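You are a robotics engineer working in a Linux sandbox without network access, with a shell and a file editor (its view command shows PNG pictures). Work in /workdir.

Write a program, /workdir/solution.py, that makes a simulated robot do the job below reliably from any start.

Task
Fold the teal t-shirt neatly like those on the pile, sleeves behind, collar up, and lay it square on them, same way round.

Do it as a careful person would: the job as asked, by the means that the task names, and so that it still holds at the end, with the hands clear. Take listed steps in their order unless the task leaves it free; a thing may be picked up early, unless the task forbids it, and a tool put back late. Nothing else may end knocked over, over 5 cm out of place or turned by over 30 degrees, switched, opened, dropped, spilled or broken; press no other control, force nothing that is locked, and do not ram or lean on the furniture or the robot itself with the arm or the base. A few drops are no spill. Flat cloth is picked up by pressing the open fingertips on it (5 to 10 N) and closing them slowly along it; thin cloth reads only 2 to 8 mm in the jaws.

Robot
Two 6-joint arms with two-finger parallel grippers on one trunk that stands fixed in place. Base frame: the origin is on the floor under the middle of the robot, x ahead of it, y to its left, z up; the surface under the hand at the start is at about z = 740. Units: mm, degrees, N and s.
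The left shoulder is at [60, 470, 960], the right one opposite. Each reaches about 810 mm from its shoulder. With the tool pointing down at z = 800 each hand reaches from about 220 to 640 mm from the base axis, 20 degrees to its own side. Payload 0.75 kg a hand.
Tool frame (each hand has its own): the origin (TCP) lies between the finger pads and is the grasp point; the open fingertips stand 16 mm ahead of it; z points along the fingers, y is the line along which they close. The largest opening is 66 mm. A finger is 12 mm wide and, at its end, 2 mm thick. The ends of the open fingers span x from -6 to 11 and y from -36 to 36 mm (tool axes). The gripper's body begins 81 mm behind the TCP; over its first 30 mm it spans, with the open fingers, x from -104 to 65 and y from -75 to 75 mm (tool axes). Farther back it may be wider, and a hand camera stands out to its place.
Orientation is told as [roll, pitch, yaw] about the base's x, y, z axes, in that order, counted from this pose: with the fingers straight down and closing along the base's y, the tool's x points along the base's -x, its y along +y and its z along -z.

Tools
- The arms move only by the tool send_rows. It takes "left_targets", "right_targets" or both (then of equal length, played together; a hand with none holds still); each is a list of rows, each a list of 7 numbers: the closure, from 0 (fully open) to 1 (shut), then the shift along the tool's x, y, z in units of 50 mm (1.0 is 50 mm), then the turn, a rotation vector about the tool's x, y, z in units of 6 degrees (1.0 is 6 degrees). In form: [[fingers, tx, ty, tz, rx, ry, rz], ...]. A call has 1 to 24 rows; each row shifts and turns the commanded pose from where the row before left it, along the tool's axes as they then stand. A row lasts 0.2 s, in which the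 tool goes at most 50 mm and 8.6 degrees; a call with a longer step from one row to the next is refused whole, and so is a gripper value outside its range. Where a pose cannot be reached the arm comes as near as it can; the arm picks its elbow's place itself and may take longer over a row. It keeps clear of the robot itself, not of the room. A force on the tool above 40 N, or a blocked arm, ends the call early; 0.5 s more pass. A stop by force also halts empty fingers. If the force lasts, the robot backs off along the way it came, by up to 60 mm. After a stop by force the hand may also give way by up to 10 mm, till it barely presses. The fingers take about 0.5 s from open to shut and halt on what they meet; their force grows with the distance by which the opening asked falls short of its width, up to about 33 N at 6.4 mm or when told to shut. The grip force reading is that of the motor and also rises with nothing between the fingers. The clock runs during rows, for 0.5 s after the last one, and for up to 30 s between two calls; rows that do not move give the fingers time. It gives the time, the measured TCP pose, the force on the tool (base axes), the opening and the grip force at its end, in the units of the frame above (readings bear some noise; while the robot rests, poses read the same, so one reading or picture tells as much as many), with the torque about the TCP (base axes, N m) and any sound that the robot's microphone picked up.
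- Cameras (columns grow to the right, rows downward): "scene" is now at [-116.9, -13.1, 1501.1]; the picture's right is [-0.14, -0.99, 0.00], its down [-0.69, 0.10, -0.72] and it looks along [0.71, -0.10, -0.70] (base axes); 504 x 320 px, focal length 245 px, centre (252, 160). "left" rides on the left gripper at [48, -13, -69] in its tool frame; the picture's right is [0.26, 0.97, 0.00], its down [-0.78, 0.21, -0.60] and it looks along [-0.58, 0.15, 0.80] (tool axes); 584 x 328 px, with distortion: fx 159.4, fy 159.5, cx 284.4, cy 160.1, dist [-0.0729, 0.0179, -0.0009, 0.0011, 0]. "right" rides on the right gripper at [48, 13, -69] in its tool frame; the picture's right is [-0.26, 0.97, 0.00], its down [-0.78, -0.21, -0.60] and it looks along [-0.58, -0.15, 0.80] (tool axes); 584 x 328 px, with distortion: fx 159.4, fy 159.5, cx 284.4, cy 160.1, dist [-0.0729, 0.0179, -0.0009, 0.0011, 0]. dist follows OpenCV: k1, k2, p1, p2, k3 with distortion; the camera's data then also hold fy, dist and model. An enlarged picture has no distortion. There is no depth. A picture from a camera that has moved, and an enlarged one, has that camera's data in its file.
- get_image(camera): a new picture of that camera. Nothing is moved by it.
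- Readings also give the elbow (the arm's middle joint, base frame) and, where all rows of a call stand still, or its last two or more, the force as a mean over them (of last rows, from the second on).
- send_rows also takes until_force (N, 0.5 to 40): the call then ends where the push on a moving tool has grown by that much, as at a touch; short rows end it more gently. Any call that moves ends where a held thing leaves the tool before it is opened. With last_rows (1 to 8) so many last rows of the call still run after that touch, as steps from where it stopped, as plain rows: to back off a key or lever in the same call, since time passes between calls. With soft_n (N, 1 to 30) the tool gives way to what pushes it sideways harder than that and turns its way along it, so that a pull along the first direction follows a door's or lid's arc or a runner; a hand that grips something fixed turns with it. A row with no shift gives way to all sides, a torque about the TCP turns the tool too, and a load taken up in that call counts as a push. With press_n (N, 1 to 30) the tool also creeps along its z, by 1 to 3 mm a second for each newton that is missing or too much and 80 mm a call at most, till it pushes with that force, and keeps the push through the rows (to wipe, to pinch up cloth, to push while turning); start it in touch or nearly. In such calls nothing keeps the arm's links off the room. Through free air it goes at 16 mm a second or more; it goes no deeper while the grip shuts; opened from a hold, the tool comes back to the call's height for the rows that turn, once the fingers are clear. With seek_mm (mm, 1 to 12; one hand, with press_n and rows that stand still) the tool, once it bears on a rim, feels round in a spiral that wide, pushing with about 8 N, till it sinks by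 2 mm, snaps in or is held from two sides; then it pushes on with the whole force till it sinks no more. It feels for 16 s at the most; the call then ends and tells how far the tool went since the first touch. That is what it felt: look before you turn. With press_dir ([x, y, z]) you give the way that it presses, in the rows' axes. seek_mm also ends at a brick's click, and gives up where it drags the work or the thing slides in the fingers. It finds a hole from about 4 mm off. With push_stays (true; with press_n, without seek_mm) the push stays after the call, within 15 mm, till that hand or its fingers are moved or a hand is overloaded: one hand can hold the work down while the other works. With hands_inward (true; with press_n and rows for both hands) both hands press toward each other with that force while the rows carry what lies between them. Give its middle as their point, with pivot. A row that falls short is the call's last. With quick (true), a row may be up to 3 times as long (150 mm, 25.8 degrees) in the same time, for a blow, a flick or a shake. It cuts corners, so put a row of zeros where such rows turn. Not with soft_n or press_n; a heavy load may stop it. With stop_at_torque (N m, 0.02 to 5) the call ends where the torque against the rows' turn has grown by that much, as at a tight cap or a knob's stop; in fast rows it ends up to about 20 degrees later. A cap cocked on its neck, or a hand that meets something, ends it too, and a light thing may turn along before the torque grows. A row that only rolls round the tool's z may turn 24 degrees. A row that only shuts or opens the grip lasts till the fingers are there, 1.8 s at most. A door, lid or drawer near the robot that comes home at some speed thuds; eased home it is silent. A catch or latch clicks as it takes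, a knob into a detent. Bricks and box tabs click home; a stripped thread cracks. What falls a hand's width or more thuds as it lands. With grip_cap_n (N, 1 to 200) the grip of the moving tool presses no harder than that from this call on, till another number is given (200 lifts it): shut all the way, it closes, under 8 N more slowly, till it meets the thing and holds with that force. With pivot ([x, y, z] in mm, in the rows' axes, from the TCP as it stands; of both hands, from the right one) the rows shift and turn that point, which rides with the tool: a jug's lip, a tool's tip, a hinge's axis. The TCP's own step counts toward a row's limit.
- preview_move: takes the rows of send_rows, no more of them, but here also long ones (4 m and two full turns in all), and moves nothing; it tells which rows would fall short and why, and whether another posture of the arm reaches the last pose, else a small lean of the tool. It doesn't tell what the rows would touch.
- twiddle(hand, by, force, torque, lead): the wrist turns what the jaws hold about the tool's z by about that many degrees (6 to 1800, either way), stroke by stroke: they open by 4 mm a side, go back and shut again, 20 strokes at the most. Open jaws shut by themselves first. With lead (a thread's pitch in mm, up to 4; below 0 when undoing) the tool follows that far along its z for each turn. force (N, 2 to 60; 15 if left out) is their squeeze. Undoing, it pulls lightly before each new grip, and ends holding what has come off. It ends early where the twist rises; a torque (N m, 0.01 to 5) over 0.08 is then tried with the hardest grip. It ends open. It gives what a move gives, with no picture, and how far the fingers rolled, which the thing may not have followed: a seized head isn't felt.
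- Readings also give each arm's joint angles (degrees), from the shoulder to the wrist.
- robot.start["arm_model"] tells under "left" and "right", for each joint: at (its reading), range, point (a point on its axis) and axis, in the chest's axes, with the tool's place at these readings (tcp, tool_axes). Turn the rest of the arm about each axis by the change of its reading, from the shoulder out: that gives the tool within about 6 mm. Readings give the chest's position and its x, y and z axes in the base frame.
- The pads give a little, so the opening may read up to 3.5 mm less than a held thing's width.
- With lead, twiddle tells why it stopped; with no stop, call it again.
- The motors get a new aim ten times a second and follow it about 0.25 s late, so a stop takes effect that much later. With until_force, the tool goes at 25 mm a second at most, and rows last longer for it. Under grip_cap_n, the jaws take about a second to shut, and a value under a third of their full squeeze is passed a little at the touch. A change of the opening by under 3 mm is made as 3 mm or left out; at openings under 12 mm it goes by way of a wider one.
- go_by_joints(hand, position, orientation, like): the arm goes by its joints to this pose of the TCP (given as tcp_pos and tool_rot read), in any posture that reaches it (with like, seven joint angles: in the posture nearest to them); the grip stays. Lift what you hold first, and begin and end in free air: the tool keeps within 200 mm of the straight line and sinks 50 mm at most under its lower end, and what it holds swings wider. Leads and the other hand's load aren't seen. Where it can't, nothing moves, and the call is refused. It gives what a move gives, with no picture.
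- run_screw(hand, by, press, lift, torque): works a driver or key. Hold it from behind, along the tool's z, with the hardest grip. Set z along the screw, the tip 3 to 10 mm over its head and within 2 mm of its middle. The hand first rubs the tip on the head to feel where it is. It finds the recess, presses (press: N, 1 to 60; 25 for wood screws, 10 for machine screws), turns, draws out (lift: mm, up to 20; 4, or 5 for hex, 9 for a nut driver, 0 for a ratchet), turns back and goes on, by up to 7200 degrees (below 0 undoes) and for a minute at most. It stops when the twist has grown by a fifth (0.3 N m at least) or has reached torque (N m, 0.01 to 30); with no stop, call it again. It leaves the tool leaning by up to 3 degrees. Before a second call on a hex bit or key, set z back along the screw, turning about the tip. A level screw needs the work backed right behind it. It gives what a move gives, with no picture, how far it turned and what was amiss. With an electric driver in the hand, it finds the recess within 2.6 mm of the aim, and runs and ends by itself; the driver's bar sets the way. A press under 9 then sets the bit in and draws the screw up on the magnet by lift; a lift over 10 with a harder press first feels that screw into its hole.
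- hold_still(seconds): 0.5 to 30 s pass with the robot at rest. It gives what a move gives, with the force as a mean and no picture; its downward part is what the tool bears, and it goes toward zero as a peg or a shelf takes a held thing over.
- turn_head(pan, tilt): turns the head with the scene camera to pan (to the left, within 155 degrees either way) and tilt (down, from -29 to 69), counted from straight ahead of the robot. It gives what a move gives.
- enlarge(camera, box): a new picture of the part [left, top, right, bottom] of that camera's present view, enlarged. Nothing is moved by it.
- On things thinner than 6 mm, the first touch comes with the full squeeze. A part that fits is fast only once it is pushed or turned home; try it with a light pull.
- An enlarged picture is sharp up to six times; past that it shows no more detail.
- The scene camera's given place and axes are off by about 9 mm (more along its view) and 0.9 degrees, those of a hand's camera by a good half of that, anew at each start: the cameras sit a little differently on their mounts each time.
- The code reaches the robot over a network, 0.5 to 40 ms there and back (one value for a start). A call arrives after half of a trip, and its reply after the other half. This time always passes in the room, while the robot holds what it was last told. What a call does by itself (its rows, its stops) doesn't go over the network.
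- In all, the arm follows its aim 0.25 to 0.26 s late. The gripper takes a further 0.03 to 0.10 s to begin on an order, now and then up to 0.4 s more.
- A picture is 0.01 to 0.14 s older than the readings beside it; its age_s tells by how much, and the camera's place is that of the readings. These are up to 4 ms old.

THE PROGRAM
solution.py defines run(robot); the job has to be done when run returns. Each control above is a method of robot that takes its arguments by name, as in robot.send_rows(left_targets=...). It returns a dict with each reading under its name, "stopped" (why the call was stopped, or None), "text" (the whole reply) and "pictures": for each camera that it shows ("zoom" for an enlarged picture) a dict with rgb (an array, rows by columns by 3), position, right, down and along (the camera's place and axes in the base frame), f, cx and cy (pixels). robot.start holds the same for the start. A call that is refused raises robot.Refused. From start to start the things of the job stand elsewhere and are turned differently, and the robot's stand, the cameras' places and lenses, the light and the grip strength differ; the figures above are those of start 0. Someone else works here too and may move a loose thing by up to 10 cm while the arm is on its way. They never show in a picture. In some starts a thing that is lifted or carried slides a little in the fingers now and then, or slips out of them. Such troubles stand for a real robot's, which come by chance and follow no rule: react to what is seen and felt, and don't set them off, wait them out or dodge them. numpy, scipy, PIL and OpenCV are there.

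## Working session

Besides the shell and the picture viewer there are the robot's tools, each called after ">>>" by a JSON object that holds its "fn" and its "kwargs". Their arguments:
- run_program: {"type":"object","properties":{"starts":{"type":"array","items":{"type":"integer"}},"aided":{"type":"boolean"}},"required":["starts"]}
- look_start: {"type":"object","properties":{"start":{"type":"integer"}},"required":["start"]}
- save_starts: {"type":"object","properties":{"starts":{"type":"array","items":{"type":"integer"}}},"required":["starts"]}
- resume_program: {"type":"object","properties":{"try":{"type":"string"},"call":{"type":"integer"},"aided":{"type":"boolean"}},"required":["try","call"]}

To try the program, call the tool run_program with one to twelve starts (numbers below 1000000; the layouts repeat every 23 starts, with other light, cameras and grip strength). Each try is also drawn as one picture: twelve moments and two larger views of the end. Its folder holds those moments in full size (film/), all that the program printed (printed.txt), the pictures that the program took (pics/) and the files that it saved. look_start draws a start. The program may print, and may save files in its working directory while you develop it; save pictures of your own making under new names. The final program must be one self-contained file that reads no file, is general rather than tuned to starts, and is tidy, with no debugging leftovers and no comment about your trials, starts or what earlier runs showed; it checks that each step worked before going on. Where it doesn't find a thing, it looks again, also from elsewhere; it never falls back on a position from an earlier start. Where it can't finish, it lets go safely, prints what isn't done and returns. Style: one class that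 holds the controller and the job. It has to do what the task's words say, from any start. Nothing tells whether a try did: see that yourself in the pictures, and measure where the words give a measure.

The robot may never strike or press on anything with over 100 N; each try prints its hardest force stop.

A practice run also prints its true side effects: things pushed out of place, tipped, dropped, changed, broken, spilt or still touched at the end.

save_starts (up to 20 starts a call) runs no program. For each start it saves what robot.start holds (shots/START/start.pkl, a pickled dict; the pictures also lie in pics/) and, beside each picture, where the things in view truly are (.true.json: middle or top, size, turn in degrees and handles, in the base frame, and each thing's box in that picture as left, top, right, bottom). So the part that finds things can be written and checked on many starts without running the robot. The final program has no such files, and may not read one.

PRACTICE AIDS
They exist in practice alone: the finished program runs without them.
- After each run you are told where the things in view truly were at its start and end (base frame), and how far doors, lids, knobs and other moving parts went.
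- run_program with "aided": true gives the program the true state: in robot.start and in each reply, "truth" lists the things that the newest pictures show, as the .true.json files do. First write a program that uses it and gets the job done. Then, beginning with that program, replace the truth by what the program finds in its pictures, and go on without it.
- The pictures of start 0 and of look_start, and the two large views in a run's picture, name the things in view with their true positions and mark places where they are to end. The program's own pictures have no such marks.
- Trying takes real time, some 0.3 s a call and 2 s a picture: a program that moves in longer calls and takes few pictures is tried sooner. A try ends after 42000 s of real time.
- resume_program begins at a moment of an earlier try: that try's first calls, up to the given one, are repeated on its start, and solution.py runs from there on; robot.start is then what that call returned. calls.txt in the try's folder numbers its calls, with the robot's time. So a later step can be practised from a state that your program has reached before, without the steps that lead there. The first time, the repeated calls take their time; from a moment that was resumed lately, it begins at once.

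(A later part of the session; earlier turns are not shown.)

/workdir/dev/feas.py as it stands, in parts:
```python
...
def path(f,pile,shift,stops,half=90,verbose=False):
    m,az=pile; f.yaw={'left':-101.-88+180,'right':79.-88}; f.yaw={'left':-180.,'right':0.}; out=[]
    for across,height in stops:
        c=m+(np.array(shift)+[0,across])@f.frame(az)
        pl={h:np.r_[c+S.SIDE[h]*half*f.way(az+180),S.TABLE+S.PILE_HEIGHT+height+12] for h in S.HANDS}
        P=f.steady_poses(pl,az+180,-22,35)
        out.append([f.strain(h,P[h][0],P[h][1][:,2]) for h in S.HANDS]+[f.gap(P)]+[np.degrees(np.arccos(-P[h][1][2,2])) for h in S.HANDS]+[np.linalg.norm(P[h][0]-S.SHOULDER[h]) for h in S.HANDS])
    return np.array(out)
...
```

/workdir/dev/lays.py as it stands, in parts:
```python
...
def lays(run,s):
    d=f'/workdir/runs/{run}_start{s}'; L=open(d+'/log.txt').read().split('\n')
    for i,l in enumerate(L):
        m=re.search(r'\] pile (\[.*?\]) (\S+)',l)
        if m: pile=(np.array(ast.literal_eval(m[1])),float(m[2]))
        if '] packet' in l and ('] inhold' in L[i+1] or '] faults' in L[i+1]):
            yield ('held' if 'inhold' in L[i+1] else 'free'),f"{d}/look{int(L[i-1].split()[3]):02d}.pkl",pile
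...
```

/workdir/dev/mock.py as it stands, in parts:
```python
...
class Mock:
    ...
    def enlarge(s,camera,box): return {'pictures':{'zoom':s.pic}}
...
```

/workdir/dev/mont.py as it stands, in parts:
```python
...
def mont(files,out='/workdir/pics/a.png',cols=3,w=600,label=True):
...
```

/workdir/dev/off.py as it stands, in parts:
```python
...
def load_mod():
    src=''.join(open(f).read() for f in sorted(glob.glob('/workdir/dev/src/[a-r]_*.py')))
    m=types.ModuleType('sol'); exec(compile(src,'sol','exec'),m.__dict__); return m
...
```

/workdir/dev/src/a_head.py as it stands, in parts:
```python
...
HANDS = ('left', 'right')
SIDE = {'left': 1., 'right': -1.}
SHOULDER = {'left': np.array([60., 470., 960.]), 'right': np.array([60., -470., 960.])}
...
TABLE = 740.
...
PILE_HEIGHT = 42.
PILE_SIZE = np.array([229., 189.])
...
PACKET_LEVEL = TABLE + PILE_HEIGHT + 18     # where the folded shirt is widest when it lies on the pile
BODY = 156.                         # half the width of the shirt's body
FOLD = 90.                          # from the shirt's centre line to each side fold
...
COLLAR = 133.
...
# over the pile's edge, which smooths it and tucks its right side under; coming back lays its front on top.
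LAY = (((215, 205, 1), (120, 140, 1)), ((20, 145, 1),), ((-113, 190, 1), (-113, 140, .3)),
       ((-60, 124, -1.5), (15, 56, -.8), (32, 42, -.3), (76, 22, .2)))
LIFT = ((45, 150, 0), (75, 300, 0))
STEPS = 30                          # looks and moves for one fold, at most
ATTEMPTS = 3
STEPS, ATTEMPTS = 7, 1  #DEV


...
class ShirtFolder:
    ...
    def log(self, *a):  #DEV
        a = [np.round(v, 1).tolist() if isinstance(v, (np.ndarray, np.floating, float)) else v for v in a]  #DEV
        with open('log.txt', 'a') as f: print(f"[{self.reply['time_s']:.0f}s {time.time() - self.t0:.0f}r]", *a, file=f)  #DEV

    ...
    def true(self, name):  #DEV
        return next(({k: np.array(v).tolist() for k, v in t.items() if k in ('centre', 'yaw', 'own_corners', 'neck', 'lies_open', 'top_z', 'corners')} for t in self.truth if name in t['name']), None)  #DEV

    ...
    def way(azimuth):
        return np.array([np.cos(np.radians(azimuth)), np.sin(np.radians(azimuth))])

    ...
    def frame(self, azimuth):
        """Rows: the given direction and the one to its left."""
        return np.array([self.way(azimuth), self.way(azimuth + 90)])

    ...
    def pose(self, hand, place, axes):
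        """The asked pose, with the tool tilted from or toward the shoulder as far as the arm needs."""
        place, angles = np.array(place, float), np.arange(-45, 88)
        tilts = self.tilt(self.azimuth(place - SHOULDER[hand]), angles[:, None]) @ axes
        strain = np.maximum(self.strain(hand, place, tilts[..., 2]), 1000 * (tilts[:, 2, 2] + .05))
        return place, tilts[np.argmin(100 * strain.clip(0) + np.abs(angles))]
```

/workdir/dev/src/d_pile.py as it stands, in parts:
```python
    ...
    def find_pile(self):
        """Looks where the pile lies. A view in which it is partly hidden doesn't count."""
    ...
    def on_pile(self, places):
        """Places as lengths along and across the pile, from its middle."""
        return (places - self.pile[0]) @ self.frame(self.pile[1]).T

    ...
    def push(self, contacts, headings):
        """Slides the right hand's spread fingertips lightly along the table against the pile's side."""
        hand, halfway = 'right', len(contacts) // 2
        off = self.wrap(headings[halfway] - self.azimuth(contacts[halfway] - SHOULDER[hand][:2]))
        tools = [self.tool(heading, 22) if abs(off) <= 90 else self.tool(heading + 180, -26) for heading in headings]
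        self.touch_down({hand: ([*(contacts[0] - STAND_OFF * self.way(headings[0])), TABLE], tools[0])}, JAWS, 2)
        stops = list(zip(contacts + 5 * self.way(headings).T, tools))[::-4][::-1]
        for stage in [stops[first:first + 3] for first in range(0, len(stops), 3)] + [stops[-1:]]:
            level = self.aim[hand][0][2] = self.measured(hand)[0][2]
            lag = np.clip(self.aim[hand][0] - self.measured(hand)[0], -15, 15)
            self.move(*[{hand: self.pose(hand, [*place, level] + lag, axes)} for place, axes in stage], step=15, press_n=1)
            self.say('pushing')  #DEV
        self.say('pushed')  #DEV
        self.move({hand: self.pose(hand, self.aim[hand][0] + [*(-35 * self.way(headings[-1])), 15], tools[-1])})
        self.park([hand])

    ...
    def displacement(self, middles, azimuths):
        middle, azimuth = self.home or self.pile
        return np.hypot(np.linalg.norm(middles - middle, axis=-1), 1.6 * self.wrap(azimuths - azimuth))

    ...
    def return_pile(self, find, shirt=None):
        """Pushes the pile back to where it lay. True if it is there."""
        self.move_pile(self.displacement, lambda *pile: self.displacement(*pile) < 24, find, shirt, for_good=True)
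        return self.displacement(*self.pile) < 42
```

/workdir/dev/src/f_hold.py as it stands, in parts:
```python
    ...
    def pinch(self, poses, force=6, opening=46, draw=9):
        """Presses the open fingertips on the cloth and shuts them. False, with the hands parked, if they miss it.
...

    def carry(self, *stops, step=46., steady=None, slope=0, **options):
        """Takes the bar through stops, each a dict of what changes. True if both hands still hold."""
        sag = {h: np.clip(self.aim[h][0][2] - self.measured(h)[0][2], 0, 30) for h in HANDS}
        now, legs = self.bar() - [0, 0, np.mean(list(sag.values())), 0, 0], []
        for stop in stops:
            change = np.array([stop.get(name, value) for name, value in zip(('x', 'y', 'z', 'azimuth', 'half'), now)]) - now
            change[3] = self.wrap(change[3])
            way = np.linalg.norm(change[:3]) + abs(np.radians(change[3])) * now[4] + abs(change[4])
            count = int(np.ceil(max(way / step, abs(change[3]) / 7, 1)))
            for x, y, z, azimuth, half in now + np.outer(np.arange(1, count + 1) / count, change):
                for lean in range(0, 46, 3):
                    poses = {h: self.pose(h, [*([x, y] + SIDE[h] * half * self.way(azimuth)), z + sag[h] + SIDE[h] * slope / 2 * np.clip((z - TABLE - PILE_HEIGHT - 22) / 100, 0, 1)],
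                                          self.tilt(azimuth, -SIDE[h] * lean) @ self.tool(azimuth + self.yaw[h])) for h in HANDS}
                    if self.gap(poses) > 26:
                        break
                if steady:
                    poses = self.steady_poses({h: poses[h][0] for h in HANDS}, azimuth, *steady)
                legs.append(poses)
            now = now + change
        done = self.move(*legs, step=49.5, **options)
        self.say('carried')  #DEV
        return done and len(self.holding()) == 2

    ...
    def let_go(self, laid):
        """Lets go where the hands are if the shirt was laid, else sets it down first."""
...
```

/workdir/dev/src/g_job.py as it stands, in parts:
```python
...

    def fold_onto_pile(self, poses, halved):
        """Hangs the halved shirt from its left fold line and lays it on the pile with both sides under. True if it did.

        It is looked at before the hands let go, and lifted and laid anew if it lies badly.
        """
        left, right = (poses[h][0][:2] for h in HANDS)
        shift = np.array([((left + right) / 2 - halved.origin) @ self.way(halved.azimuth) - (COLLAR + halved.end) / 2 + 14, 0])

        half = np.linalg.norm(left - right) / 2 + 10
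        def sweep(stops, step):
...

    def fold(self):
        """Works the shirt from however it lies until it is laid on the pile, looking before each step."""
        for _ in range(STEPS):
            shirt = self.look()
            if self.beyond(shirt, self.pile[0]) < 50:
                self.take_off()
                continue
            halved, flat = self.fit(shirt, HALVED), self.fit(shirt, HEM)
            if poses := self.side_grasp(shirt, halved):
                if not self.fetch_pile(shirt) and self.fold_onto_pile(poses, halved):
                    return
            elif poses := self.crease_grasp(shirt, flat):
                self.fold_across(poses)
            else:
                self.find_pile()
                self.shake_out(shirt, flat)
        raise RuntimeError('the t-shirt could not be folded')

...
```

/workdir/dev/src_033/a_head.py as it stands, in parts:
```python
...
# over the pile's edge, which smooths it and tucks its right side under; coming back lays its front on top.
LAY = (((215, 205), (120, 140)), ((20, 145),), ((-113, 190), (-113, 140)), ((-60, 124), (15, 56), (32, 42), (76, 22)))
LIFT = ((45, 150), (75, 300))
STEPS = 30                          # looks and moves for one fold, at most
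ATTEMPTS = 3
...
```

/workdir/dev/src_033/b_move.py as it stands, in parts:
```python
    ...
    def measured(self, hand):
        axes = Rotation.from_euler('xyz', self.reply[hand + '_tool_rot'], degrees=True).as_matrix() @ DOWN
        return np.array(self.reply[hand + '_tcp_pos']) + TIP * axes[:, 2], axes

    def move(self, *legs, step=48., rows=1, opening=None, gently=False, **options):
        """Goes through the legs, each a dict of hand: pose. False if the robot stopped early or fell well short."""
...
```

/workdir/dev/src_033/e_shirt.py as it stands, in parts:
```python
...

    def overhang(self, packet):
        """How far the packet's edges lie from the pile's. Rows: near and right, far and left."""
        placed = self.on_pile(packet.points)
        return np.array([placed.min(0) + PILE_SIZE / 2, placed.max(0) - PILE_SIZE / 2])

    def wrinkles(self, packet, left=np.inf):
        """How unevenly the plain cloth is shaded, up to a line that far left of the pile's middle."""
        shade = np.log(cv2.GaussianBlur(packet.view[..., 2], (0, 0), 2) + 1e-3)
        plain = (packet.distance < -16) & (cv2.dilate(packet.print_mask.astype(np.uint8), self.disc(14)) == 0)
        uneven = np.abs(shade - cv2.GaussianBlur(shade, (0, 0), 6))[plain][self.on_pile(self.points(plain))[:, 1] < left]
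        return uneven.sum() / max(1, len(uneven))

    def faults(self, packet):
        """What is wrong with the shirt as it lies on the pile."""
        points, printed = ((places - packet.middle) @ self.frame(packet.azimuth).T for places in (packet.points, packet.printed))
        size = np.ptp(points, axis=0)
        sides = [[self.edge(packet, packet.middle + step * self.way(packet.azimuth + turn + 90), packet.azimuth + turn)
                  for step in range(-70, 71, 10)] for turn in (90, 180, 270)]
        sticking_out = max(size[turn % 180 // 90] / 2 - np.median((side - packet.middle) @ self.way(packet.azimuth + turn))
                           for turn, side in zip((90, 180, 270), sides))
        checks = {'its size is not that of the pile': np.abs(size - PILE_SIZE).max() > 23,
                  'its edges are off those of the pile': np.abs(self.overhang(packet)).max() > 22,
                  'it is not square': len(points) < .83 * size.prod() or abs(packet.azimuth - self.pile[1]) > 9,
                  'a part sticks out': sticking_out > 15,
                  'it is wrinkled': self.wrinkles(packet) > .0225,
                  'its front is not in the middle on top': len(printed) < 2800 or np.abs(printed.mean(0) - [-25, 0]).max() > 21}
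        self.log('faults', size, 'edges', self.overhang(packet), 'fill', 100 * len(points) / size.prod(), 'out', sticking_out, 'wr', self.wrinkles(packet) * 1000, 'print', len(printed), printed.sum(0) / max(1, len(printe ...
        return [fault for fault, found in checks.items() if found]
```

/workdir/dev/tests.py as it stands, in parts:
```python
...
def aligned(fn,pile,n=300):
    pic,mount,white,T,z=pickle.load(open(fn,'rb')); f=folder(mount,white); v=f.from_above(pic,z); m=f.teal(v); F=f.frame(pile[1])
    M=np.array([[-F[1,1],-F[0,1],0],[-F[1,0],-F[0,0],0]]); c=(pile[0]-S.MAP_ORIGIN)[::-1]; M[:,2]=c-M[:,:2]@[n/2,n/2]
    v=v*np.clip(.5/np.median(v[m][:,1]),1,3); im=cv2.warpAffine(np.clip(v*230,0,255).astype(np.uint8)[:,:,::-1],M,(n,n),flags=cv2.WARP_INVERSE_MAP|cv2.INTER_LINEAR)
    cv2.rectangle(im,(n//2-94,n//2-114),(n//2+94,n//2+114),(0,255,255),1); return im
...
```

```bash
cd /workdir; cat dev/rel.py; python3 dev/rel.py 033 035 | cut -c1-240; cat dev/tfin.py; python3 dev/tfin.py 035 | cut -c1-240; ls runs/035_start6
```

```text
import sys,re,glob,ast,numpy as np
for run in sys.argv[1:]:
  for d in sorted(glob.glob(f'/workdir/runs/{run}_start*'),key=lambda d:int(d.split('start')[1])):
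    L=open(d+'/log.txt').read().split('\n'); kind=None
    for i,l in enumerate(L):
        if '] shake' in l: kind=l.split()[3]
        if '] carried' in l: last=l
        if '] taut' in l: taut=l.split()[-1]
        if '] look' in l and kind=='hem':
            T=ast.literal_eval(l[l.index('{'):]); c=np.array(T['own_corners'])
            g=[np.array(ast.literal_eval(m)) for m in re.findall(r'(\[[-\d, ]+\])',last[last.index('|'):])]
            print(d[-11:],'taut',taut,'hands',g[0],g[3],'err',g[1][1],g[4][1],'F',g[2][1],g[5][1],'hem',c[0],c[1],'w',np.linalg.norm(c[0]-c[1]).round(),'dy',c[0][1]-g[0][1],c[1][1]-g[3][1]); kind=None
/033_start0 taut 156.0 hands [263 205 768] [259 -90 761] err -8 3 F -6 9 hem [225. 205. 742.] [ 239. -105.  753.] w 311.0 dy 0.0 -15.0
/033_start1 taut 156.0 hands [264 206 764] [260 -94 760] err -7 -1 F -4 7 hem [252. 227. 742.] [237. -71. 747.] w 298.0 dy 21.0 23.0
/033_start3 taut 156.0 hands [263 207 767] [263 -91 759] err -6 2 F -5 6 hem [252. 206. 742.] [ 251. -100.  742.] w 306.0 dy -1.0 -9.0
/033_start4 taut 156.0 hands [273 209 761] [272 -93 761] err -4 0 F -7 8 hem [245. 187. 745.] [ 259. -106.  751.] w 293.0 dy -22.0 -13.0
/033_start5 taut 156.0 hands [264 214 762] [262 -89 763] err 1 4 F -4 5 hem [257. 232. 742.] [234. -68. 750.] w 301.0 dy 18.0 21.0
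/033_start6 taut 156.0 hands [263 204 765] [259 -88 764] err -9 5 F -5 7 hem [233. 202. 742.] [ 245. -106.  752.] w 308.0 dy -2.0 -18.0
/033_start8 taut 141.1 hands [267 197 763] [264 -76 754] err -1 2 F -1 3 hem [250. 210. 742.] [249. -94. 752.] w 304.0 dy 13.0 -18.0
/033_start9 taut 156.0 hands [268 209 764] [266 -92 758] err -4 1 F -6 9 hem [236. 133. 750.] [ 257. -128.  757.] w 262.0 dy -76.0 -36.0
/033_start9 taut 137.1 hands [275 194 757] [270 -76 757] err 0 -2 F -2 5 hem [257. 217. 758.] [235. -68. 742.] w 286.0 dy 23.0 8.0
033_start10 taut 156.0 hands [298 206 761] [296 -87 759] err -7 6 F -8 9 hem [292. 242. 751.] [268. -10. 743.] w 253.0 dy 36.0 77.0
033_start10 taut 156.0 hands [300 212 758] [301 -94 758] err -1 -1 F -4 6 hem [ 595. -133.  742.] [714. 156. 745.] w 313.0 dy -345.0 250.0
033_start13 taut 139.6 hands [286 197 751] [276 -77 752] err 0 -1 F -1 4 hem [264. 208. 744.] [259. -93. 753.] w 301.0 dy 11.0 -16.0
033_start15 taut 138.7 hands [272 194 759] [266 -74 754] err -1 2 F -2 3 hem [258. 214. 751.] [246. -86. 751.] w 300.0 dy 20.0 -12.0
033_start16 taut 156.0 hands [263 209 767] [261 -92 762] err -4 1 F -5 7 hem [234. 183. 751.] [ 252. -100.  757.] w 284.0 dy -26.0 -8.0
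/035_start0 taut 149.0 hands [264 198 768] [261 -82 764] err -2 -2 F -3 4 hem [246. 226. 743.] [234. -75. 753.] w 301.0 dy 28.0 7.0
/035_start1 taut 149.0 hands [264 199 763] [261 -84 760] err -1 -4 F -2 4 hem [248. 219. 742.] [245. -92. 752.] w 311.0 dy 20.0 -8.0
/035_start3 taut 149.0 hands [265 199 769] [265 -81 764] err -1 -1 F -1 3 hem [255. 224. 748.] [248. -95. 748.] w 319.0 dy 25.0 -14.0
/035_start4 taut 149.0 hands [275 200 766] [274 -84 764] err 0 -4 F -3 3 hem [256. 219. 742.] [257. -95. 751.] w 314.0 dy 19.0 -11.0
/035_start5 taut 149.0 hands [264 200 764] [263 -78 762] err 0 2 F -2 4 hem [252. 227. 742.] [240. -79. 750.] w 306.0 dy 27.0 -1.0
/035_start6 taut 149.0 hands [263 196 762] [263 -79 763] err -4 1 F -2 3 hem [249. 219. 743.] [239. -84. 751.] w 303.0 dy 23.0 -5.0
/035_start8 taut 149.0 hands [264 200 769] [263 -82 763] err 0 -2 F -3 2 hem [245. 222. 742.] [240. -93. 752.] w 315.0 dy 22.0 -11.0
/035_start9 taut 149.0 hands [271 198 765] [270 -84 761] err -2 -4 F -1 4 hem [258. 225. 742.] [249. -94. 751.] w 319.0 dy 27.0 -10.0
035_start10 taut 149.0 hands [306 200 758] [304 -85 758] err 0 -5 F -3 4 hem [293. 228. 744.] [280. -86. 744.] w 314.0 dy 28.0 -1.0
035_start13 taut 149.0 hands [280 199 767] [278 -83 759] err -1 -3 F -2 4 hem [253. 211. 748.] [261. -98. 753.] w 309.0 dy 12.0 -15.0
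035_start15 taut 149.0 hands [264 200 765] [262 -82 761] err 0 -2 F -2 4 hem [249. 223. 742.] [245. -92. 750.] w 315.0 dy 23.0 -10.0
035_start16 taut 149.0 hands [264 198 769] [263 -82 764] err -2 -2 F -1 3 hem [247. 219. 742.] [247. -96. 752.] w 315.0 dy 21.0 -14.0
import sys,re,ast,glob,numpy as np
def tr(l): return [ast.literal_eval(m) for m in re.findall(r"\{[^}]*\}",l)]
for d in sorted(glob.glob(f'/workdir/runs/{sys.argv[1]}_start*'),key=lambda s:int(s.split('start')[1])):
    red=None; name=''
    for l in open(d+'/log.txt'):
        if '] pile' in l:
            m=re.search(r'\] pile (\[.*?\]) (\S+)',l); est=(np.array(ast.literal_eval(m[1])),float(m[2]))
            if tr(l) and 'yaw' in tr(l)[0]: red=tr(l)[0]
        if '] test' in l: name=l.split()[3]
        if '] look' in l and tr(l): T=tr(l)[0]
        if '] packet' in l and red and (len(sys.argv)<3 or name in sys.argv[2:]):
            a=np.radians(red['yaw']+90); F=np.array([[np.cos(a),np.sin(a)],[-np.sin(a),np.cos(a)]]); g=lambda p:np.r_[F@(np.array(p[:2])-red['centre'][:2]),p[2]].round().astype(int).tolist()
            C=sorted([g(c) for c in T['corners']],key=lambda c:(c[0]>0,c[1]>0))
            print(d.split('start')[1].ljust(2),name.ljust(7),'est',g([*est[0],0])[:2],'corners',C,'own',[g(c)[:2] for c in T['own_corners']],'neck',g(T['neck']),'top',T['top_z'])
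0  0/0     est [-2, 2] corners [[-119, -67, 799], [-99, 94, 805], [100, -80, 799], [113, 76, 790]] own [[119, 69], [65, 17], [3, 67], [12, -33]] neck [107, -1, 786] top 823.0
0  14/0    est [-2, 2] corners [[-106, -69, 801], [-96, 95, 809], [106, -82, 802], [113, 79, 801]] own [[115, 67], [82, 9], [31, 64], [11, -33]] neck [112, 2, 785] top 823.0
0  8/-8    est [-2, 2] corners [[-101, -77, 797], [-96, 94, 806], [109, -80, 807], [110, 83, 798]] own [[108, 74], [87, 3], [38, 57], [13, -35]] neck [110, 1, 786] top 822.0
0  8/0     est [-2, 2] corners [[-108, -76, 804], [-97, 95, 808], [107, -80, 802], [116, 80, 789]] own [[114, 71], [73, 13], [21, 61], [11, -33]] neck [111, 2, 786] top 819.0
0  8/0     est [-2, 2] corners [[-108, -78, 802], [-92, 102, 803], [107, -84, 796], [111, 98, 782]] own [[111, 71], [73, 13], [21, 61], [12, -33]] neck [113, 3, 786] top 816.0
0  8/0     est [-2, 2] corners [[-92, -92, 805], [-32, -257, 801], [92, -5, 782], [166, -173, 796]] own [[104, -31], [93, -99], [25, -77], [57, -166]] neck [133, -91, 786] top 816.0
1  0/0     est [-2, -1] corners [[-100, -75, 805], [-97, 89, 817], [119, -77, 804], [127, 63, 803]] own [[102, 41], [83, -6], [45, 58], [26, -39]] neck [117, 15, 784] top 822.0
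1  14/0    est [-2, -1] corners [[-99, -63, 796], [-94, 90, 811], [115, -88, 803], [130, 61, 797]] own [[102, 35], [93, -22], [59, 46], [21, -40]] neck [119, 10, 783] top 817.0
1  8/-8    est [-2, -1] corners [[-96, -69, 804], [-95, 90, 814], [118, -80, 801], [128, 63, 795]] own [[100, 27], [93, -14], [59, 53], [24, -44]] neck [116, 13, 782] top 818.0
1  8/0     est [-2, -1] corners [[-94, -72, 805], [-96, 91, 810], [119, -75, 803], [127, 63, 795]] own [[93, 29], [75, 3], [45, 60], [23, -44]] neck [114, 13, 781] top 822.0
1  8/0     est [-2, -1] corners [[-93, -75, 813], [-98, 93, 794], [119, -80, 795], [98, 99, 797]] own [[91, 28], [75, 3], [45, 60], [25, -45]] neck [115, 14, 781] top 821.0
1  8/0     est [-2, -1] corners [[-106, -146, 813], [-89, 21, 794], [105, -178, 794], [107, 2, 797]] own [[90, -68], [71, -92], [50, -31], [15, -132]] neck [113, -84, 781] top 821.0
3  0/0     est [-3, 0] corners [[-96, -95, 801], [-102, 77, 806], [109, -78, 784], [110, 79, 788]] own [[115, 51], [78, -4], [7, 49], [50, -31]] neck [108, 4, 786] top 821.0
3  14/0    est [-3, 0] corners [[-95, -88, 799], [-98, 77, 806], [111, -84, 779], [113, 90, 791]] own [[120, 61], [94, -18], [20, 51], [56, -23]] neck [111, 10, 787] top 825.0
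3  8/-8    est [-3, 0] corners [[-89, -88, 800], [-99, 73, 806], [115, -77, 793], [110, 81, 784]] own [[117, 49], [88, -11], [25, 52], [51, -32]] neck [110, 8, 786] top 823.0
3  8/0     est [-3, 0] corners [[-110, -87, 812], [-95, 78, 815], [94, -93, 791], [108, 82, 784]] own [[116, 50], [65, -12], [5, 43], [51, -28]] neck [106, 4, 787] top 823.0
3  8/0     est [-3, 0] corners [[-110, -92, 806], [-103, 74, 795], [94, -94, 789], [99, 98, 781]] own [[115, 49], [65, -12], [5, 43], [51, -28]] neck [104, 3, 786] top 818.0
3  8/0     est [-3, 0] corners [[-101, -86, 795], [-43, -242, 806], [146, -165, 789], [76, 14, 780]] own [[110, -25], [87, -101], [11, -73], [80, -121]] neck [117, -71, 786] top 818.0
4  0/0     est [-4, -3] corners [[-102, -85, 797], [-110, 68, 811], [110, -99, 790], [99, 75, 801]] own [[103, 31], [100, -49], [46, 26], [35, -40]] neck [109, 5, 789] top 828.0
4  14/0    est [-4, -3] corners [[-98, -76, 800], [-108, 68, 811], [98, -115, 778], [101, 76, 796]] own [[103, 26], [93, -94], [74, -5], [35, -42]] neck [108, 2, 790] top 826.0
4  8/-8    est [-4, -3] corners [[-91, -83, 797], [-108, 65, 811], [109, -93, 798], [104, 69, 815]] own [[100, 18], [98, -25], [46, 46], [36, -45]] neck [110, 7, 787] top 825.0
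4  8/0     est [-4, -3] corners [[-103, -80, 808], [-105, 65, 809], [102, -97, 788], [105, 69, 810]] own [[95, 11], [83, -21], [37, 41], [37, -41]] neck [108, 11, 786] top 821.0
4  8/0     est [-4, -3] corners [[-103, -82, 805], [-101, 73, 797], [106, -97, 793], [97, 82, 804]] own [[95, 10], [83, -22], [38, 40], [37, -43]] neck [111, 2, 788] top 816.0
4  8/0     est [-4, -3] corners [[-97, -100, 796], [-20, -236, 805], [169, -143, 793], [70, 7, 805]] own [[104, -56], [110, -90], [39, -60], [81, -131]] neck [123, -55, 787] top 816.0
5  0/0     est [-5, 0] corners [[-112, -84, 802], [-104, 85, 809], [105, -78, 782], [102, 77, 815]] own [[106, 45], [80, -17], [-18, 42], [38, -36]] neck [109, -8, 787] top 829.0
5  14/0    est [-5, 0] corners [[-115, -82, 805], [-99, 81, 825], [112, -67, 791], [104, 78, 808]] own [[102, 42], [67, 1], [-36, 51], [39, -39]] neck [108, -11, 789] top 830.0
5  8/-8    est [-5, 0] corners [[-110, -84, 804], [-102, 81, 813], [102, -89, 783], [103, 81, 803]] own [[103, 46], [80, -23], [3, 44], [45, -41]] neck [110, -8, 786] top 821.0
5  8/0     est [-5, 0] corners [[-115, -84, 803], [-100, 80, 817], [89, -93, 789], [104, 80, 799]] own [[101, 37], [72, -21], [-7, 37], [41, -47]] neck [110, -10, 790] top 825.0
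5  8/0     est [-5, 0] corners [[-115, -85, 801], [-98, 87, 809], [88, -94, 789], [106, 81, 782]] own [[100, 33], [71, -21], [-7, 37], [41, -47]] neck [110, -11, 790] top 823.0
5  8/0     est [-5, 0] corners [[-69, -184, 808], [79, -45, 781], [40, -318, 800], [190, -179, 789]] own [[108, -80], [127, -140], [30, -154], [124, -180]] neck [146, -106, 790] top 822.0
6  0/0     est [-3, 0] corners [[-119, -81, 804], [-111, 79, 809], [87, -91, 791], [105, 76, 792]] own [[96, 23], [70, -24], [-20, 37], [41, -37]] neck [106, -3, 786] top 829.0
6  14/0    est [-3, 0] corners [[-111, -86, 800], [-109, 80, 807], [87, -99, 786], [103, 79, 792]] own [[94, 24], [78, -27], [3, 43], [45, -32]] neck [108, -2, 784] top 827.0
6  8/-8    est [-3, 0] corners [[-105, -85, 803], [-109, 77, 807], [100, -97, 793], [115, 67, 798]] own [[92, 21], [86, -27], [20, 41], [48, -34]] neck [112, 3, 783] top 823.0
6  8/0     est [-3, 0] corners [[-90, -95, 806], [-108, 81, 809], [89, -103, 785], [116, 66, 796]] own [[84, 7], [70, -35], [11, 31], [39, -40]] neck [111, -3, 783] top 827.0
6  8/0     est [-3, 0] corners [[-91, -94, 806], [-103, 88, 807], [89, -104, 785], [102, 93, 800]] own [[84, 7], [69, -35], [11, 31], [39, -41]] neck [112, -5, 783] top 827.0
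6  8/0     est [-3, 0] corners [[-49, -207, 807], [57, -31, 795], [108, -296, 805], [216, -150, 784]] own [[120, -93], [147, -128], [59, -141], [135, -157]] neck [145, -77, 783] top 827.0
6  8/0     est [-3, 0] corners [[-78, -243, 807], [32, -69, 795], [78, -335, 805], [188, -192, 784]] own [[94, -133], [119, -168], [32, -179], [107, -197]] neck [119, -118, 783] top 827.0
6  8/0     est [-3, 0] corners [[-62, -220, 804], [44, -46, 795], [99, -310, 805], [205, -163, 784]] own [[108, -107], [135, -141], [47, -156], [125, -170]] neck [133, -90, 783] top 827.0
8  0/0     est [-10, -4] corners [[-127, -98, 786], [-121, 78, 828], [86, -98, 792], [106, 60, 806]] own [[66, 14], [57, -33], [-17, 29], [28, -41]] neck [101, 0, 783] top 832.0
8  14/0    est [-10, -4] corners [[-125, -93, 792], [-119, 78, 822], [83, -109, 790], [121, 44, 793]] own [[64, 8], [65, -56], [19, 19], [28, -42]] neck [104, -2, 783] top 827.0
8  8/-8    est [-10, -4] corners [[-117, -79, 789], [-120, 78, 821], [89, -107, 797], [121, 45, 792]] own [[63, 5], [76, -43], [40, 30], [28, -45]] neck [105, -1, 783] top 826.0
8  8/0     est [-10, -4] corners [[-124, -74, 799], [-119, 78, 823], [87, -104, 794], [108, 61, 803]] own [[52, -12], [64, -31], [26, 40], [21, -50]] neck [102, -6, 783] top 827.0
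8  8/0     est [-10, -4] corners [[-123, -76, 810], [-113, 85, 807], [88, -104, 793], [96, 83, 799]] own [[51, -10], [63, -31], [26, 40], [21, -49]] neck [100, -3, 783] top 822.0
8  8/0     est [-10, -4] corners [[-77, -186, 786], [72, -44, 796], [30, -312, 810], [199, -183, 793]] own [[107, -142], [130, -148], [54, -125], [113, -191]] neck [137, -103, 783] top 822.0
9  0/0     est [-3, 1] corners [[-102, -64, 810], [-104, 93, 805], [104, -73, 801], [107, 72, 801]] own [[107, 48], [86, 8], [25, 69], [16, -32]] neck [108, 8, 787] top 818.0
9  14/0    est [-3, 1] corners [[-99, -75, 810], [-102, 93, 807], [107, -77, 792], [108, 75, 804]] own [[107, 55], [90, -5], [17, 61], [20, -29]] neck [110, 9, 786] top 824.0
9  8/-8    est [-3, 1] corners [[-90, -71, 796], [-104, 94, 808], [115, -62, 801], [98, 84, 804]] own [[105, 61], [108, -9], [43, 61], [22, -27]] neck [109, 8, 788] top 823.0
9  8/0     est [-3, 1] corners [[-99, -75, 815], [-105, 95, 809], [103, -72, 793], [99, 79, 798]] own [[102, 55], [72, 17], [2, 68], [17, -29]] neck [107, 12, 786] top 820.0
9  8/0     est [-3, 1] corners [[-99, -78, 813], [-98, 101, 809], [108, -69, 800], [101, 98, 790]] own [[102, 55], [73, 17], [2, 68], [17, -29]] neck [109, 10, 786] top 819.0
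9  8/0     est [-3, 1] corners [[-102, -13, 813], [-89, -187, 813], [118, -167, 799], [100, 1, 790]] own [[105, -43], [79, -82], [4, -35], [26, -131]] neck [114, -87, 786] top 820.0
10 0/0     est [-7, 3] corners [[-112, -65, 812], [-113, 73, 792], [103, -78, 788], [102, 79, 799]] own [[104, 27], [97, -12], [5, 61], [32, -36]] neck [100, -8, 794] top 819.0
10 14/0    est [-7, 3] corners [[-100, -70, 801], [-112, 68, 790], [113, -72, 793], [97, 79, 796]] own [[103, 31], [110, -9], [24, 65], [31, -37]] neck [97, -8, 793] top 825.0
10 8/-8    est [-7, 3] corners [[-103, -75, 797], [-114, 69, 786], [107, -63, 806], [93, 75, 794]] own [[96, 19], [95, -2], [14, 66], [31, -43]] neck [94, -18, 792] top 825.0
10 8/0     est [-7, 3] corners [[-108, -76, 809], [-112, 67, 786], [103, -67, 785], [98, 79, 792]] own [[87, 11], [74, 3], [-1, 57], [31, -38]] neck [100, -8, 790] top 821.0
10 8/0     est [-7, 3] corners [[-111, -79, 802], [-103, 82, 793], [102, -67, 782], [77, 96, 794]] own [[85, 11], [72, 1], [0, 58], [30, -38]] neck [99, -5, 790] top 821.0
10 8/0     est [-7, 3] corners [[32, -104, 802], [244, -85, 782], [34, 57, 792], [213, 78, 794]] own [[225, -8], [211, -18], [138, 36], [171, -59]] neck [238, -23, 789] top 821.0
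10 8/0     est [-7, 3] corners [[37, -71, 801], [245, -25, 782], [18, 88, 793], [194, 133, 794]] own [[217, 49], [205, 38], [125, 82], [170, -8]] neck [232, 36, 789] top 821.0
13 0/0     est [-9, 0] corners [[-104, -91, 798], [-107, 79, 818], [95, -100, 789], [102, 75, 803]] own [[105, 51], [74, -16], [16, 41], [29, -38]] neck [108, -4, 789] top 826.0
13 14/0    est [-9, 0] corners [[-100, -75, 814], [-107, 79, 816], [97, -101, 796], [103, 80, 801]] own [[102, 56], [83, -20], [40, 44], [30, -32]] neck [108, -2, 787] top 827.0
13 8/-8    est [-9, 0] corners [[-102, -80, 802], [-107, 80, 818], [99, -89, 800], [120, 51, 793]] own [[95, 38], [71, -2], [10, 42], [23, -40]] neck [107, -2, 785] top 836.0
13 8/0     est [-9, 0] corners [[-117, -71, 807], [-108, 81, 818], [92, -86, 800], [106, 68, 797]] own [[91, 36], [56, 0], [6, 50], [20, -36]] neck [109, -2, 785] top 835.0
13 8/0     est [-9, 0] corners [[-117, -71, 806], [-105, 83, 802], [92, -89, 799], [92, 90, 801]] own [[91, 34], [56, -1], [7, 49], [20, -38]] neck [110, -6, 783] top 833.0
13 8/0     est [-9, 0] corners [[-90, -125, 802], [-14, -258, 816], [170, -155, 799], [78, -9, 789]] own [[100, -53], [89, -103], [21, -89], [82, -153]] neck [137, -77, 784] top 833.0
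15 0/0     est [-6, 3] corners [[-103, -68, 808], [-105, 88, 807], [115, -76, 812], [109, 63, 799]] own [[96, 67], [80, 11], [30, 67], [15, -33]] neck [114, -4, 786] top 821.0
15 14/0    est [-6, 3] corners [[-88, -74, 796], [-104, 88, 808], [118, -79, 796], [125, 51, 794]] own [[96, 65], [94, 5], [44, 57], [12, -32]] neck [116, 0, 788] top 822.0
15 8/-8    est [-6, 3] corners [[-91, -75, 791], [-104, 90, 807], [121, -75, 802], [109, 67, 798]] own [[94, 64], [102, -1], [42, 57], [11, -33]] neck [117, 2, 782] top 823.0
15 8/0     est [-6, 3] corners [[-85, -67, 802], [-106, 89, 808], [125, -73, 802], [124, 52, 789]] own [[92, 62], [94, 16], [40, 66], [6, -34]] neck [117, 3, 778] top 821.0
15 8/0     est [-6, 3] corners [[-85, -71, 799], [-101, 93, 807], [125, -76, 797], [92, 91, 802]] own [[91, 58], [94, 15], [40, 66], [6, -35]] neck [117, 3, 778] top 818.0
15 8/0     est [-6, 3] corners [[-96, -109, 807], [-5, -244, 799], [73, -17, 801], [183, -148, 796]] own [[88, -46], [111, -83], [41, -64], [58, -169]] neck [138, -82, 778] top 818.0
16 0/0     est [-1, -2] corners [[-94, -69, 817], [-100, 87, 811], [98, -85, 795], [110, 73, 799]] own [[109, 24], [96, -5], [13, 61], [47, -36]] neck [112, 1, 786] top 826.0
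16 14/0    est [-1, -2] corners [[-74, -77, 806], [-99, 85, 805], [121, -71, 797], [110, 74, 804]] own [[105, 27], [115, -13], [37, 52], [49, -38]] neck [115, 6, 794] top 824.0
16 8/-8    est [-1, -2] corners [[-73, -68, 804], [-100, 86, 810], [115, -81, 801], [109, 74, 799]] own [[102, 18], [113, -17], [47, 49], [42, -43]] neck [115, 9, 791] top 827.0
16 8/0     est [-1, -2] corners [[-147, -62, 778], [-102, 85, 804], [122, -63, 800], [110, 75, 799]] own [[-5, -30], [-90, 68], [47, 59], [39, -39]] neck [112, -2, 786] top 822.0
16 8/0     est [-1, -2] corners [[-147, -63, 777], [-99, 93, 792], [123, -66, 797], [99, 95, 798]] own [[-5, -31], [-90, 67], [46, 59], [39, -40]] neck [111, -1, 783] top 823.0
16 8/0     est [-1, -2] corners [[-50, -185, 790], [93, -52, 797], [17, -334, 776], [219, -157, 796]] own [[100, -215], [-28, -200], [79, -114], [139, -192]] neck [167, -116, 783] top 823.0
calls.txt
film
film.png
log.txt
look01.pkl
look02.pkl
look03.pkl
look04.pkl
look05.pkl
look06.pkl
look07.pkl
look08.pkl
look09.pkl
look10.pkl
look11.pkl
look12.pkl
look13.pkl
pics
printed.txt
solution.py
top.pkl
```

```bash
cd /workdir; cat dev/lays.py; cat dev/top.py; python3 dev/lays.py 035 all held
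```

```text
import sys;sys.path.insert(0,'/workdir/dev')
from tests import *
def lays(run,s):
    d=f'/workdir/runs/{run}_start{s}'; L=open(d+'/log.txt').read().split('\n')
    for i,l in enumerate(L):
        m=re.search(r'\] pile (\[.*?\]) (\S+)',l)
        if m: pile=(np.array(ast.literal_eval(m[1])),float(m[2]))
        if '] packet' in l and ('] inhold' in L[i+1] or '] faults' in L[i+1]):
            yield ('held' if 'inhold' in L[i+1] else 'free'),f"{d}/look{int(L[i-1].split()[3]):02d}.pkl",pile
def starts(run): return sorted(int(d.split('start')[1]) for d in glob.glob(f'/workdir/runs/{run}_start*'))
if __name__=='__main__':
    ims=[]
    for s in (sys.argv[2].split(',') if len(sys.argv)>2 and sys.argv[2]!='all' else starts(sys.argv[1])):
        for name,fn,pile in lays(sys.argv[1],s):
            if len(sys.argv)>3 and name!=sys.argv[3]: continue
            im=aligned(fn,pile,320); cv2.putText(im,f'{s} {name}',(3,24),0,.9,(0,0,255),2); ims.append(im)
    n=4 if len(ims)<=12 else 7; mont(ims,cols=n,w=min(400,1900//n))
import sys;sys.path.insert(0,'/workdir/dev')
from lays import *
def tops(run,s,n=300,z=794):
    shots,pile=pickle.load(open(f'/workdir/runs/{run}_start{s}/top.pkl','rb')); out=[]
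    for pic in shots:
        f=folder(np.zeros(6),np.percentile(pic['rgb'].reshape(-1,3),90,axis=0)); v=f.from_above(pic,z); F=f.frame(pile[1])
        M=np.array([[-F[1,1],-F[0,1],0],[-F[1,0],-F[0,0],0]]); c=(pile[0]-S.MAP_ORIGIN)[::-1]; M[:,2]=c-M[:,:2]@[n/2,n/2]
        im=cv2.warpAffine(np.clip(v*300,0,255).astype(np.uint8)[:,:,::-1],M,(n,n),flags=cv2.WARP_INVERSE_MAP|cv2.INTER_LINEAR)
        cv2.putText(im,str(s),(3,24),0,.9,(0,0,255),2); cv2.line(im,(8,40),(8,55),(0,0,255),3); out.append(im)
    return out
if __name__=='__main__':
    ims=[im for s in starts(sys.argv[1]) if os.path.exists(f'/workdir/runs/{sys.argv[1]}_start{s}/top.pkl') for im in tops(sys.argv[1],s)]
    mont(ims,cols=6,w=320)
```

```bash
cd /workdir; cat > dev/first.py <<'E'
import sys;sys.path.insert(0,'/workdir/dev')
from lays import *
ims=[]
for run in sys.argv[1].split(','):
  for s in sys.argv[2].split(','):
    for name,fn,pile in lays(run,s):
        im=aligned(fn,pile,320); cv2.putText(im,f'{run} {s}',(3,24),0,.9,(0,0,255),2); ims.append(im); break
mont(ims,cols=6,w=310)
E
python3 dev/first.py 034,035 1,3,8,9,10,16
```

```text
(no output)
```

View /workdir/pics/a.png

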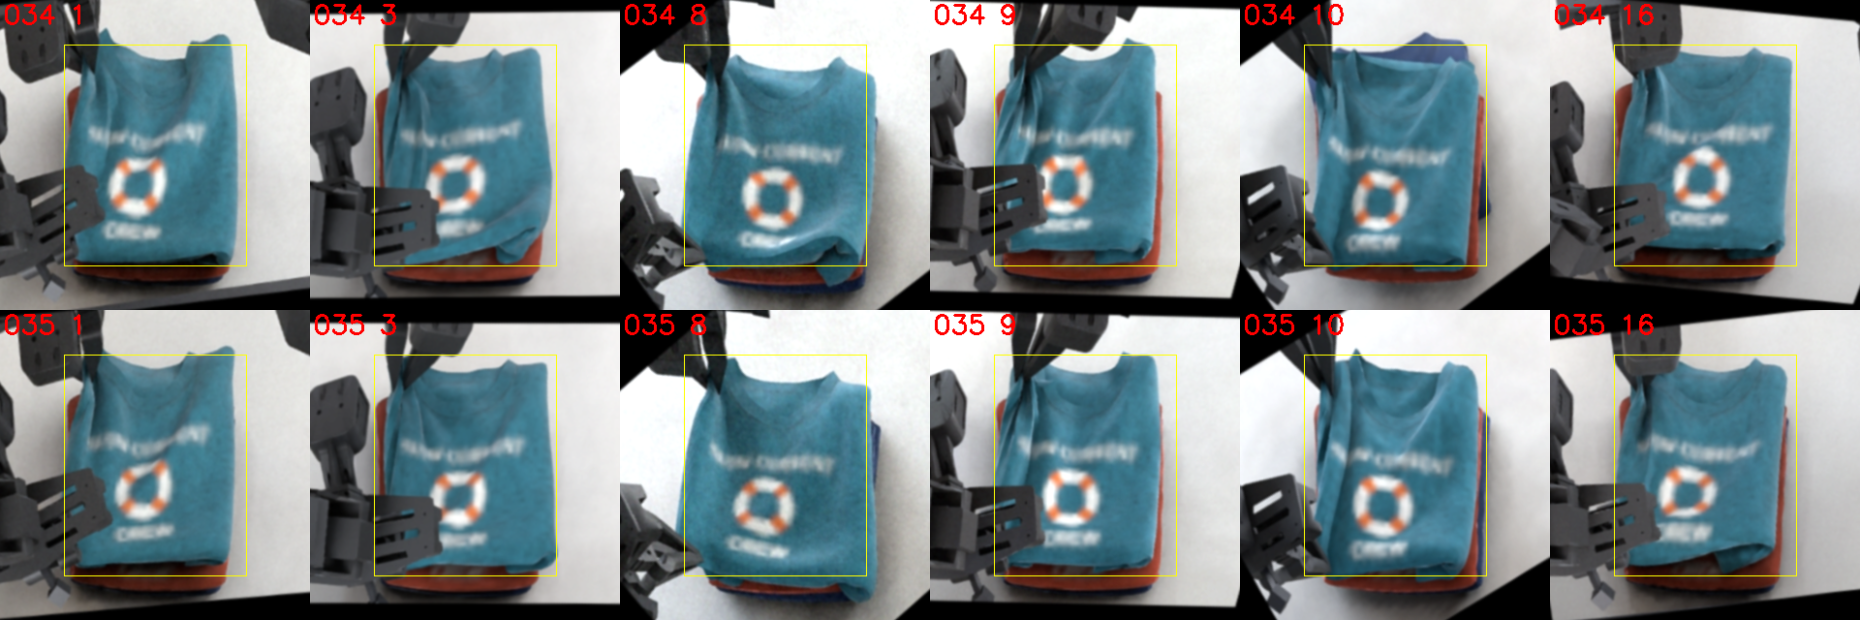

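```bash
cd /workdir; cp -r dev/src dev/src_035; python3 - <<'E'
import re
def sub(f,a,b):
    p='/workdir/dev/src/'+f; s=open(p).read(); assert s.count(a)==1,(f,a,s.count(a)); open(p,'w').write(s.replace(a,b))
sub('a_head.py','''LAY = (((215, 205, 1), (120, 140, 1)), ((20, 145, 1),), ((-113, 190, 1), (-113, 140, .3)),
       ((-60, 124, -1.5), (15, 56, -.8), (32, 42, -.3), (76, 22, .2)))
LIFT = ((45, 150, 0), (75, 300, 0))
''','''LAY = (((215, 205), (120, 140)), ((20, 145),), ((-113, 190), (-113, 140)), ((-60, 124), (15, 56), (32, 42), (76, 22)))
LIFT = ((45, 150), (75, 300))
''')
sub('a_head.py','STEPS, ATTEMPTS = 7, 1  #DEV\n','STEPS, ATTEMPTS = 12, 2  #DEV\n')
sub('a_head.py','''BODY = 156. ''','''PARALLAX = 12.                      # its lowest layers seem to reach this much nearer than they do
BODY = 156. ''')
sub('f_hold.py','steady=None, slope=0, ','steady=None, ')
sub('f_hold.py',' + SIDE[h] * slope / 2 * np.clip((z - TABLE - PILE_HEIGHT - 22) / 100, 0, 1)]',']')
s=open('/workdir/dev/src/g_job.py').read()
a=s.index('    def fold_onto_pile'); b=s.index('    def fold(self)')
s=s[:a]+'''    def sweep(self, stops, shift, half, step):
        """Carries the shirt across the pile through stops, which are drawn in where an arm doesn't reach them."""
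        middle, azimuth = self.pile
        line = np.arange(-113., 251.)
        tracks = (middle + (shift + np.c_[np.full(len(line), -SIDE[h] * half), line]) @ self.frame(azimuth) - SHOULDER[h][:2] for h in HANDS)
        first, last = (max(2, np.sum(np.linalg.norm(track, axis=1) > reach)) - 1 for track, reach in zip(tracks, (792, 742)))
        ends = min(line[first], -80), -60, 120, max(line[-last], 180)
        return self.carry(*[dict(zip('xy', middle + (shift + [0, np.interp(across, (-113, -60, 120, 250), ends)]) @ self.frame(azimuth)),
                                 z=TABLE + PILE_HEIGHT + height, azimuth=azimuth + 180, half=half) for across, height in stops],
                          step=step, steady=(-22, 35))

    def fold_onto_pile(self, poses, halved):
        """Hangs the halved shirt from its left fold line and lays it on the pile with both sides under. True if it did.

        It is looked at before the hands let go, and lifted and laid anew if it lies badly.
        """
        left, right = (poses[h][0][:2] for h in HANDS)
        shift = np.array([((left + right) / 2 - halved.origin) @ self.way(halved.azimuth) - (COLLAR + halved.end) / 2 + 14, 0])
        half = np.linalg.norm(left - right) / 2 + 10
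        if not self.pinch(poses, 8, 62):
            return False
        held = self.carry({'x': 420, 'z': TABLE + 150}, {'x': 420, 'y': 100, 'z': TABLE + 375, 'azimuth': 90})
        self.aim = {h: (np.append(self.measured(h)[0][:2], place[2]), axes) for h, (place, axes) in self.aim.items()}
        held = held and self.carry({'half': half}, step=15)
        self.truth = self.robot.enlarge(camera='scene', box=[170, 70, 300, 200]).get('truth', []); self.log('hanging', np.linalg.norm(left - right) / 2, self.true('teal'))  #DEV
        self.find_pile()
        for approach in ([], LIFT, LIFT):
            self.log('test', 'lay', shift)  #DEV
            held = (held and self.sweep([*approach, (250, 295)], shift, half, 46)
                    and all(self.sweep(stops, shift, half, 30) for stops in LAY))
            if not held:
                break
            packet = self.packet()
            overhang = self.overhang(packet)
            self.log('inhold', overhang, self.wrinkles(packet, 25) * 1000)  #DEV
            if np.abs(overhang).max() < 19 and self.wrinkles(packet, 25) < .029:
                break
            shift -= .8 * np.clip(overhang.mean(0), -20, 20)
        return self.let_go(held)

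'''+s[b:]
open('/workdir/dev/src/g_job.py','w').write(s)
sub('e_shirt.py','''    def overhang(self, packet):
        """How far the packet's edges lie from the pile's. Rows: near and right, far and left."""
        placed = self.on_pile(packet.points)
        return''','''    def placed(self, packet):
        """The packet's points along and across the pile; what shows beyond the pile's near edge is its lowest layer."""
        placed = self.on_pile(packet.points)
        placed[:, 0] += np.clip(-PILE_SIZE[0] / 2 - placed[:, 0], 0, PARALLAX)
        return placed

    def overhang(self, packet):
        """How far the packet's edges lie from the pile's. Rows: near and right, far and left."""
        placed = self.placed(packet)
        return''')
sub('e_shirt.py','''        points, printed = ((places - packet.middle) @ self.frame(packet.azimuth).T for places in (packet.points, packet.printed))
        size = np.ptp(points, axis=0)
        sides = [[self.edge(packet, packet.middle + step * self.way(packet.azimuth + turn + 90), packet.azimuth + turn)
                  for step in range(-70, 71, 10)] for turn in (90, 180, 270)]
        sticking_out = max(size[turn % 180 // 90] / 2 - np.median((side - packet.middle) @ self.way(packet.azimuth + turn))
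                           for turn, side in zip((90, 180, 270), sides))
''','''        turned = self.frame(packet.azimuth - self.pile[1]).T
        points, printed = self.placed(packet) @ turned, self.on_pile(packet.printed) @ turned
        size, middle = np.ptp(points, axis=0), (points.min(0) + points.max(0)) / 2
        sticking_out = 0
        for turn in (90, 180, 270):
            outward, sideways = self.frame(turn) @ (points - middle).T
            edge = [outward[np.abs(sideways - step) < 5].max(initial=0) for step in range(-70, 71, 10)]
            sticking_out = max(sticking_out, outward.max() - np.median(edge))
''')
sub('e_shirt.py',"len(points) < .83 * size.prod()","len(points) < .82 * size.prod()")
sub('e_shirt.py',"self.wrinkles(packet) > .0225","self.wrinkles(packet) > .028")
sub('e_shirt.py',"np.abs(printed.mean(0) - [-25, 0]).max() > 21","np.abs(printed.mean(0) - middle + [25, 0]).max() > 21")
sub('e_shirt.py',"printed.sum(0) / max(1, len(printed)), ","printed.sum(0) / max(1, len(printed)) - middle, ")
sub('d_pile.py','''        for stage in [stops[first:first + 3] for first in range(0, len(stops), 3)] + [stops[-1:]]:
            level = self.aim[hand][0][2] = self.measured(hand)[0][2]
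            lag = np.clip(self.aim[hand][0] - self.measured(hand)[0], -15, 15)
            self.move(*[{hand: self.pose(hand, [*place, level] + lag, axes)} for place, axes in stage], step=15, press_n=1)
''','''        floor = self.measured(hand)[0][2]
        for stage in [stops[first:first + 3] for first in range(0, len(stops), 3)] + [stops[-1:]]:
            level = self.aim[hand][0][2] = self.measured(hand)[0][2]
            lag = np.clip(self.aim[hand][0] - self.measured(hand)[0], -15, 15)
            self.move(*[{hand: self.pose(hand, [*place, min(level, floor + 4)] + lag, axes)} for place, axes in stage],
                      step=15, press_n=1, press_dir=(-self.aim[hand][1][2]).tolist())
''')
sub('d_pile.py','self.displacement(*pile) < 24','self.displacement(*pile) < 28')
E
sh dev/build.sh; cat dev/decide.py | head -30; cat dev/tests.py | head -30
```

```text
981 solution.py
import sys;sys.path.insert(0,'/workdir/dev')
from neat import *
import tang,time
def shirt_of(fn):
    pic,mount,white,T,z=pickle.load(open(fn,'rb')); f=folder(mount,white)
    f.photograph=lambda *a,**k:pic; f.overview=pic; f.turn_head=lambda *a,**k:None
    cwd=os.getcwd(); os.chdir('/tmp'); sh=f.look(z); os.chdir(cwd); return f,sh,T,z
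def looks(run,starts=None):
  for d in sorted(glob.glob(f'/workdir/runs/{run}_*'),key=lambda d:int(re.search(r'start(\d+)',d)[1])):
    s=int(re.search(r'start(\d+)',d)[1])
    if starts and s not in starts: continue
    ends=[];pile=None
    for l in open(d+'/log.txt'):
        m=re.search(r'\] pile (\[.*?\]) (\S+)',l)
        if m: pile=(np.array(ast.literal_eval(m[1])),float(m[2]))
        if '] carried' in l: ends=[np.array(ast.literal_eval(m)[:2],float) for m in re.findall(r'[lr] (\[[-\d, ]+\]) err',l)]
        m=re.search(r'\] look (\d+)',l)
        if m: yield s,f'{d}/look{int(m[1]):02d}.pkl',pile,ends; ends=[]
if __name__=='__main__':
  ims=[]; last=None
  for s,fn,pile,ends in looks(sys.argv[1],[int(v) for v in sys.argv[2].split(',')] if len(sys.argv)>2 else None):
    f,sh,T,z=shirt_of(fn); f.pile=pile; f.ends=ends
    if z>770: continue
    t=time.time(); halved,flat=f.fit(sh,S.CREASE),f.fit(sh,S.HEM); poses=f.side_grasp(sh,halved); kind='S'
    if not poses: poses=f.crease_grasp(sh,flat); kind='X'
    if not poses:
        for pair,kind in f.pairs(sh,flat):
            poses=f.grasp(sh,pair,kind)
            if poses: break
        else: kind='pull'
import sys;sys.path.insert(0,'/workdir/dev')
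from sdat import *
def aligned(fn,pile,n=300):
    pic,mount,white,T,z=pickle.load(open(fn,'rb')); f=folder(mount,white); v=f.from_above(pic,z); m=f.teal(v); F=f.frame(pile[1])
    M=np.array([[-F[1,1],-F[0,1],0],[-F[1,0],-F[0,0],0]]); c=(pile[0]-S.MAP_ORIGIN)[::-1]; M[:,2]=c-M[:,:2]@[n/2,n/2]
    v=v*np.clip(.5/np.median(v[m][:,1]),1,3); im=cv2.warpAffine(np.clip(v*230,0,255).astype(np.uint8)[:,:,::-1],M,(n,n),flags=cv2.WARP_INVERSE_MAP|cv2.INTER_LINEAR)
    cv2.rectangle(im,(n//2-94,n//2-114),(n//2+94,n//2+114),(0,255,255),1); return im
def tests(run,s):
    d=f'/workdir/runs/{run}_start{s}'; name=None
    for l in open(d+'/log.txt'):
        m=re.search(r'\] pile (\[.*?\]) (\S+)',l)
        if m: pile=(np.array(ast.literal_eval(m[1])),float(m[2]))
        if '] test ' in l: name=l.split()[3]
        if '] look ' in l and name: yield name,f"{d}/look{int(l.split()[3]):02d}.pkl",pile; name='free' if name!='free' and '] packet' not in l and LAST==name else None
LAST=sys.argv[3] if len(sys.argv)>3 else ''
if __name__=='__main__':
    rows=[]
    for s in sys.argv[2].split(','):
        row=[]
        for name,fn,pile in tests(sys.argv[1],s):
            im=aligned(fn,pile,320); cv2.putText(im,f'{s} {name}',(3,24),0,.9,(0,0,255),2); row.append(im)
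        rows.append(row)
    n=max(map(len,rows)); mont([im for r in rows for im in r+[r[0]*0]*(n-len(r))],cols=n,w=min(260,1980//n))
```

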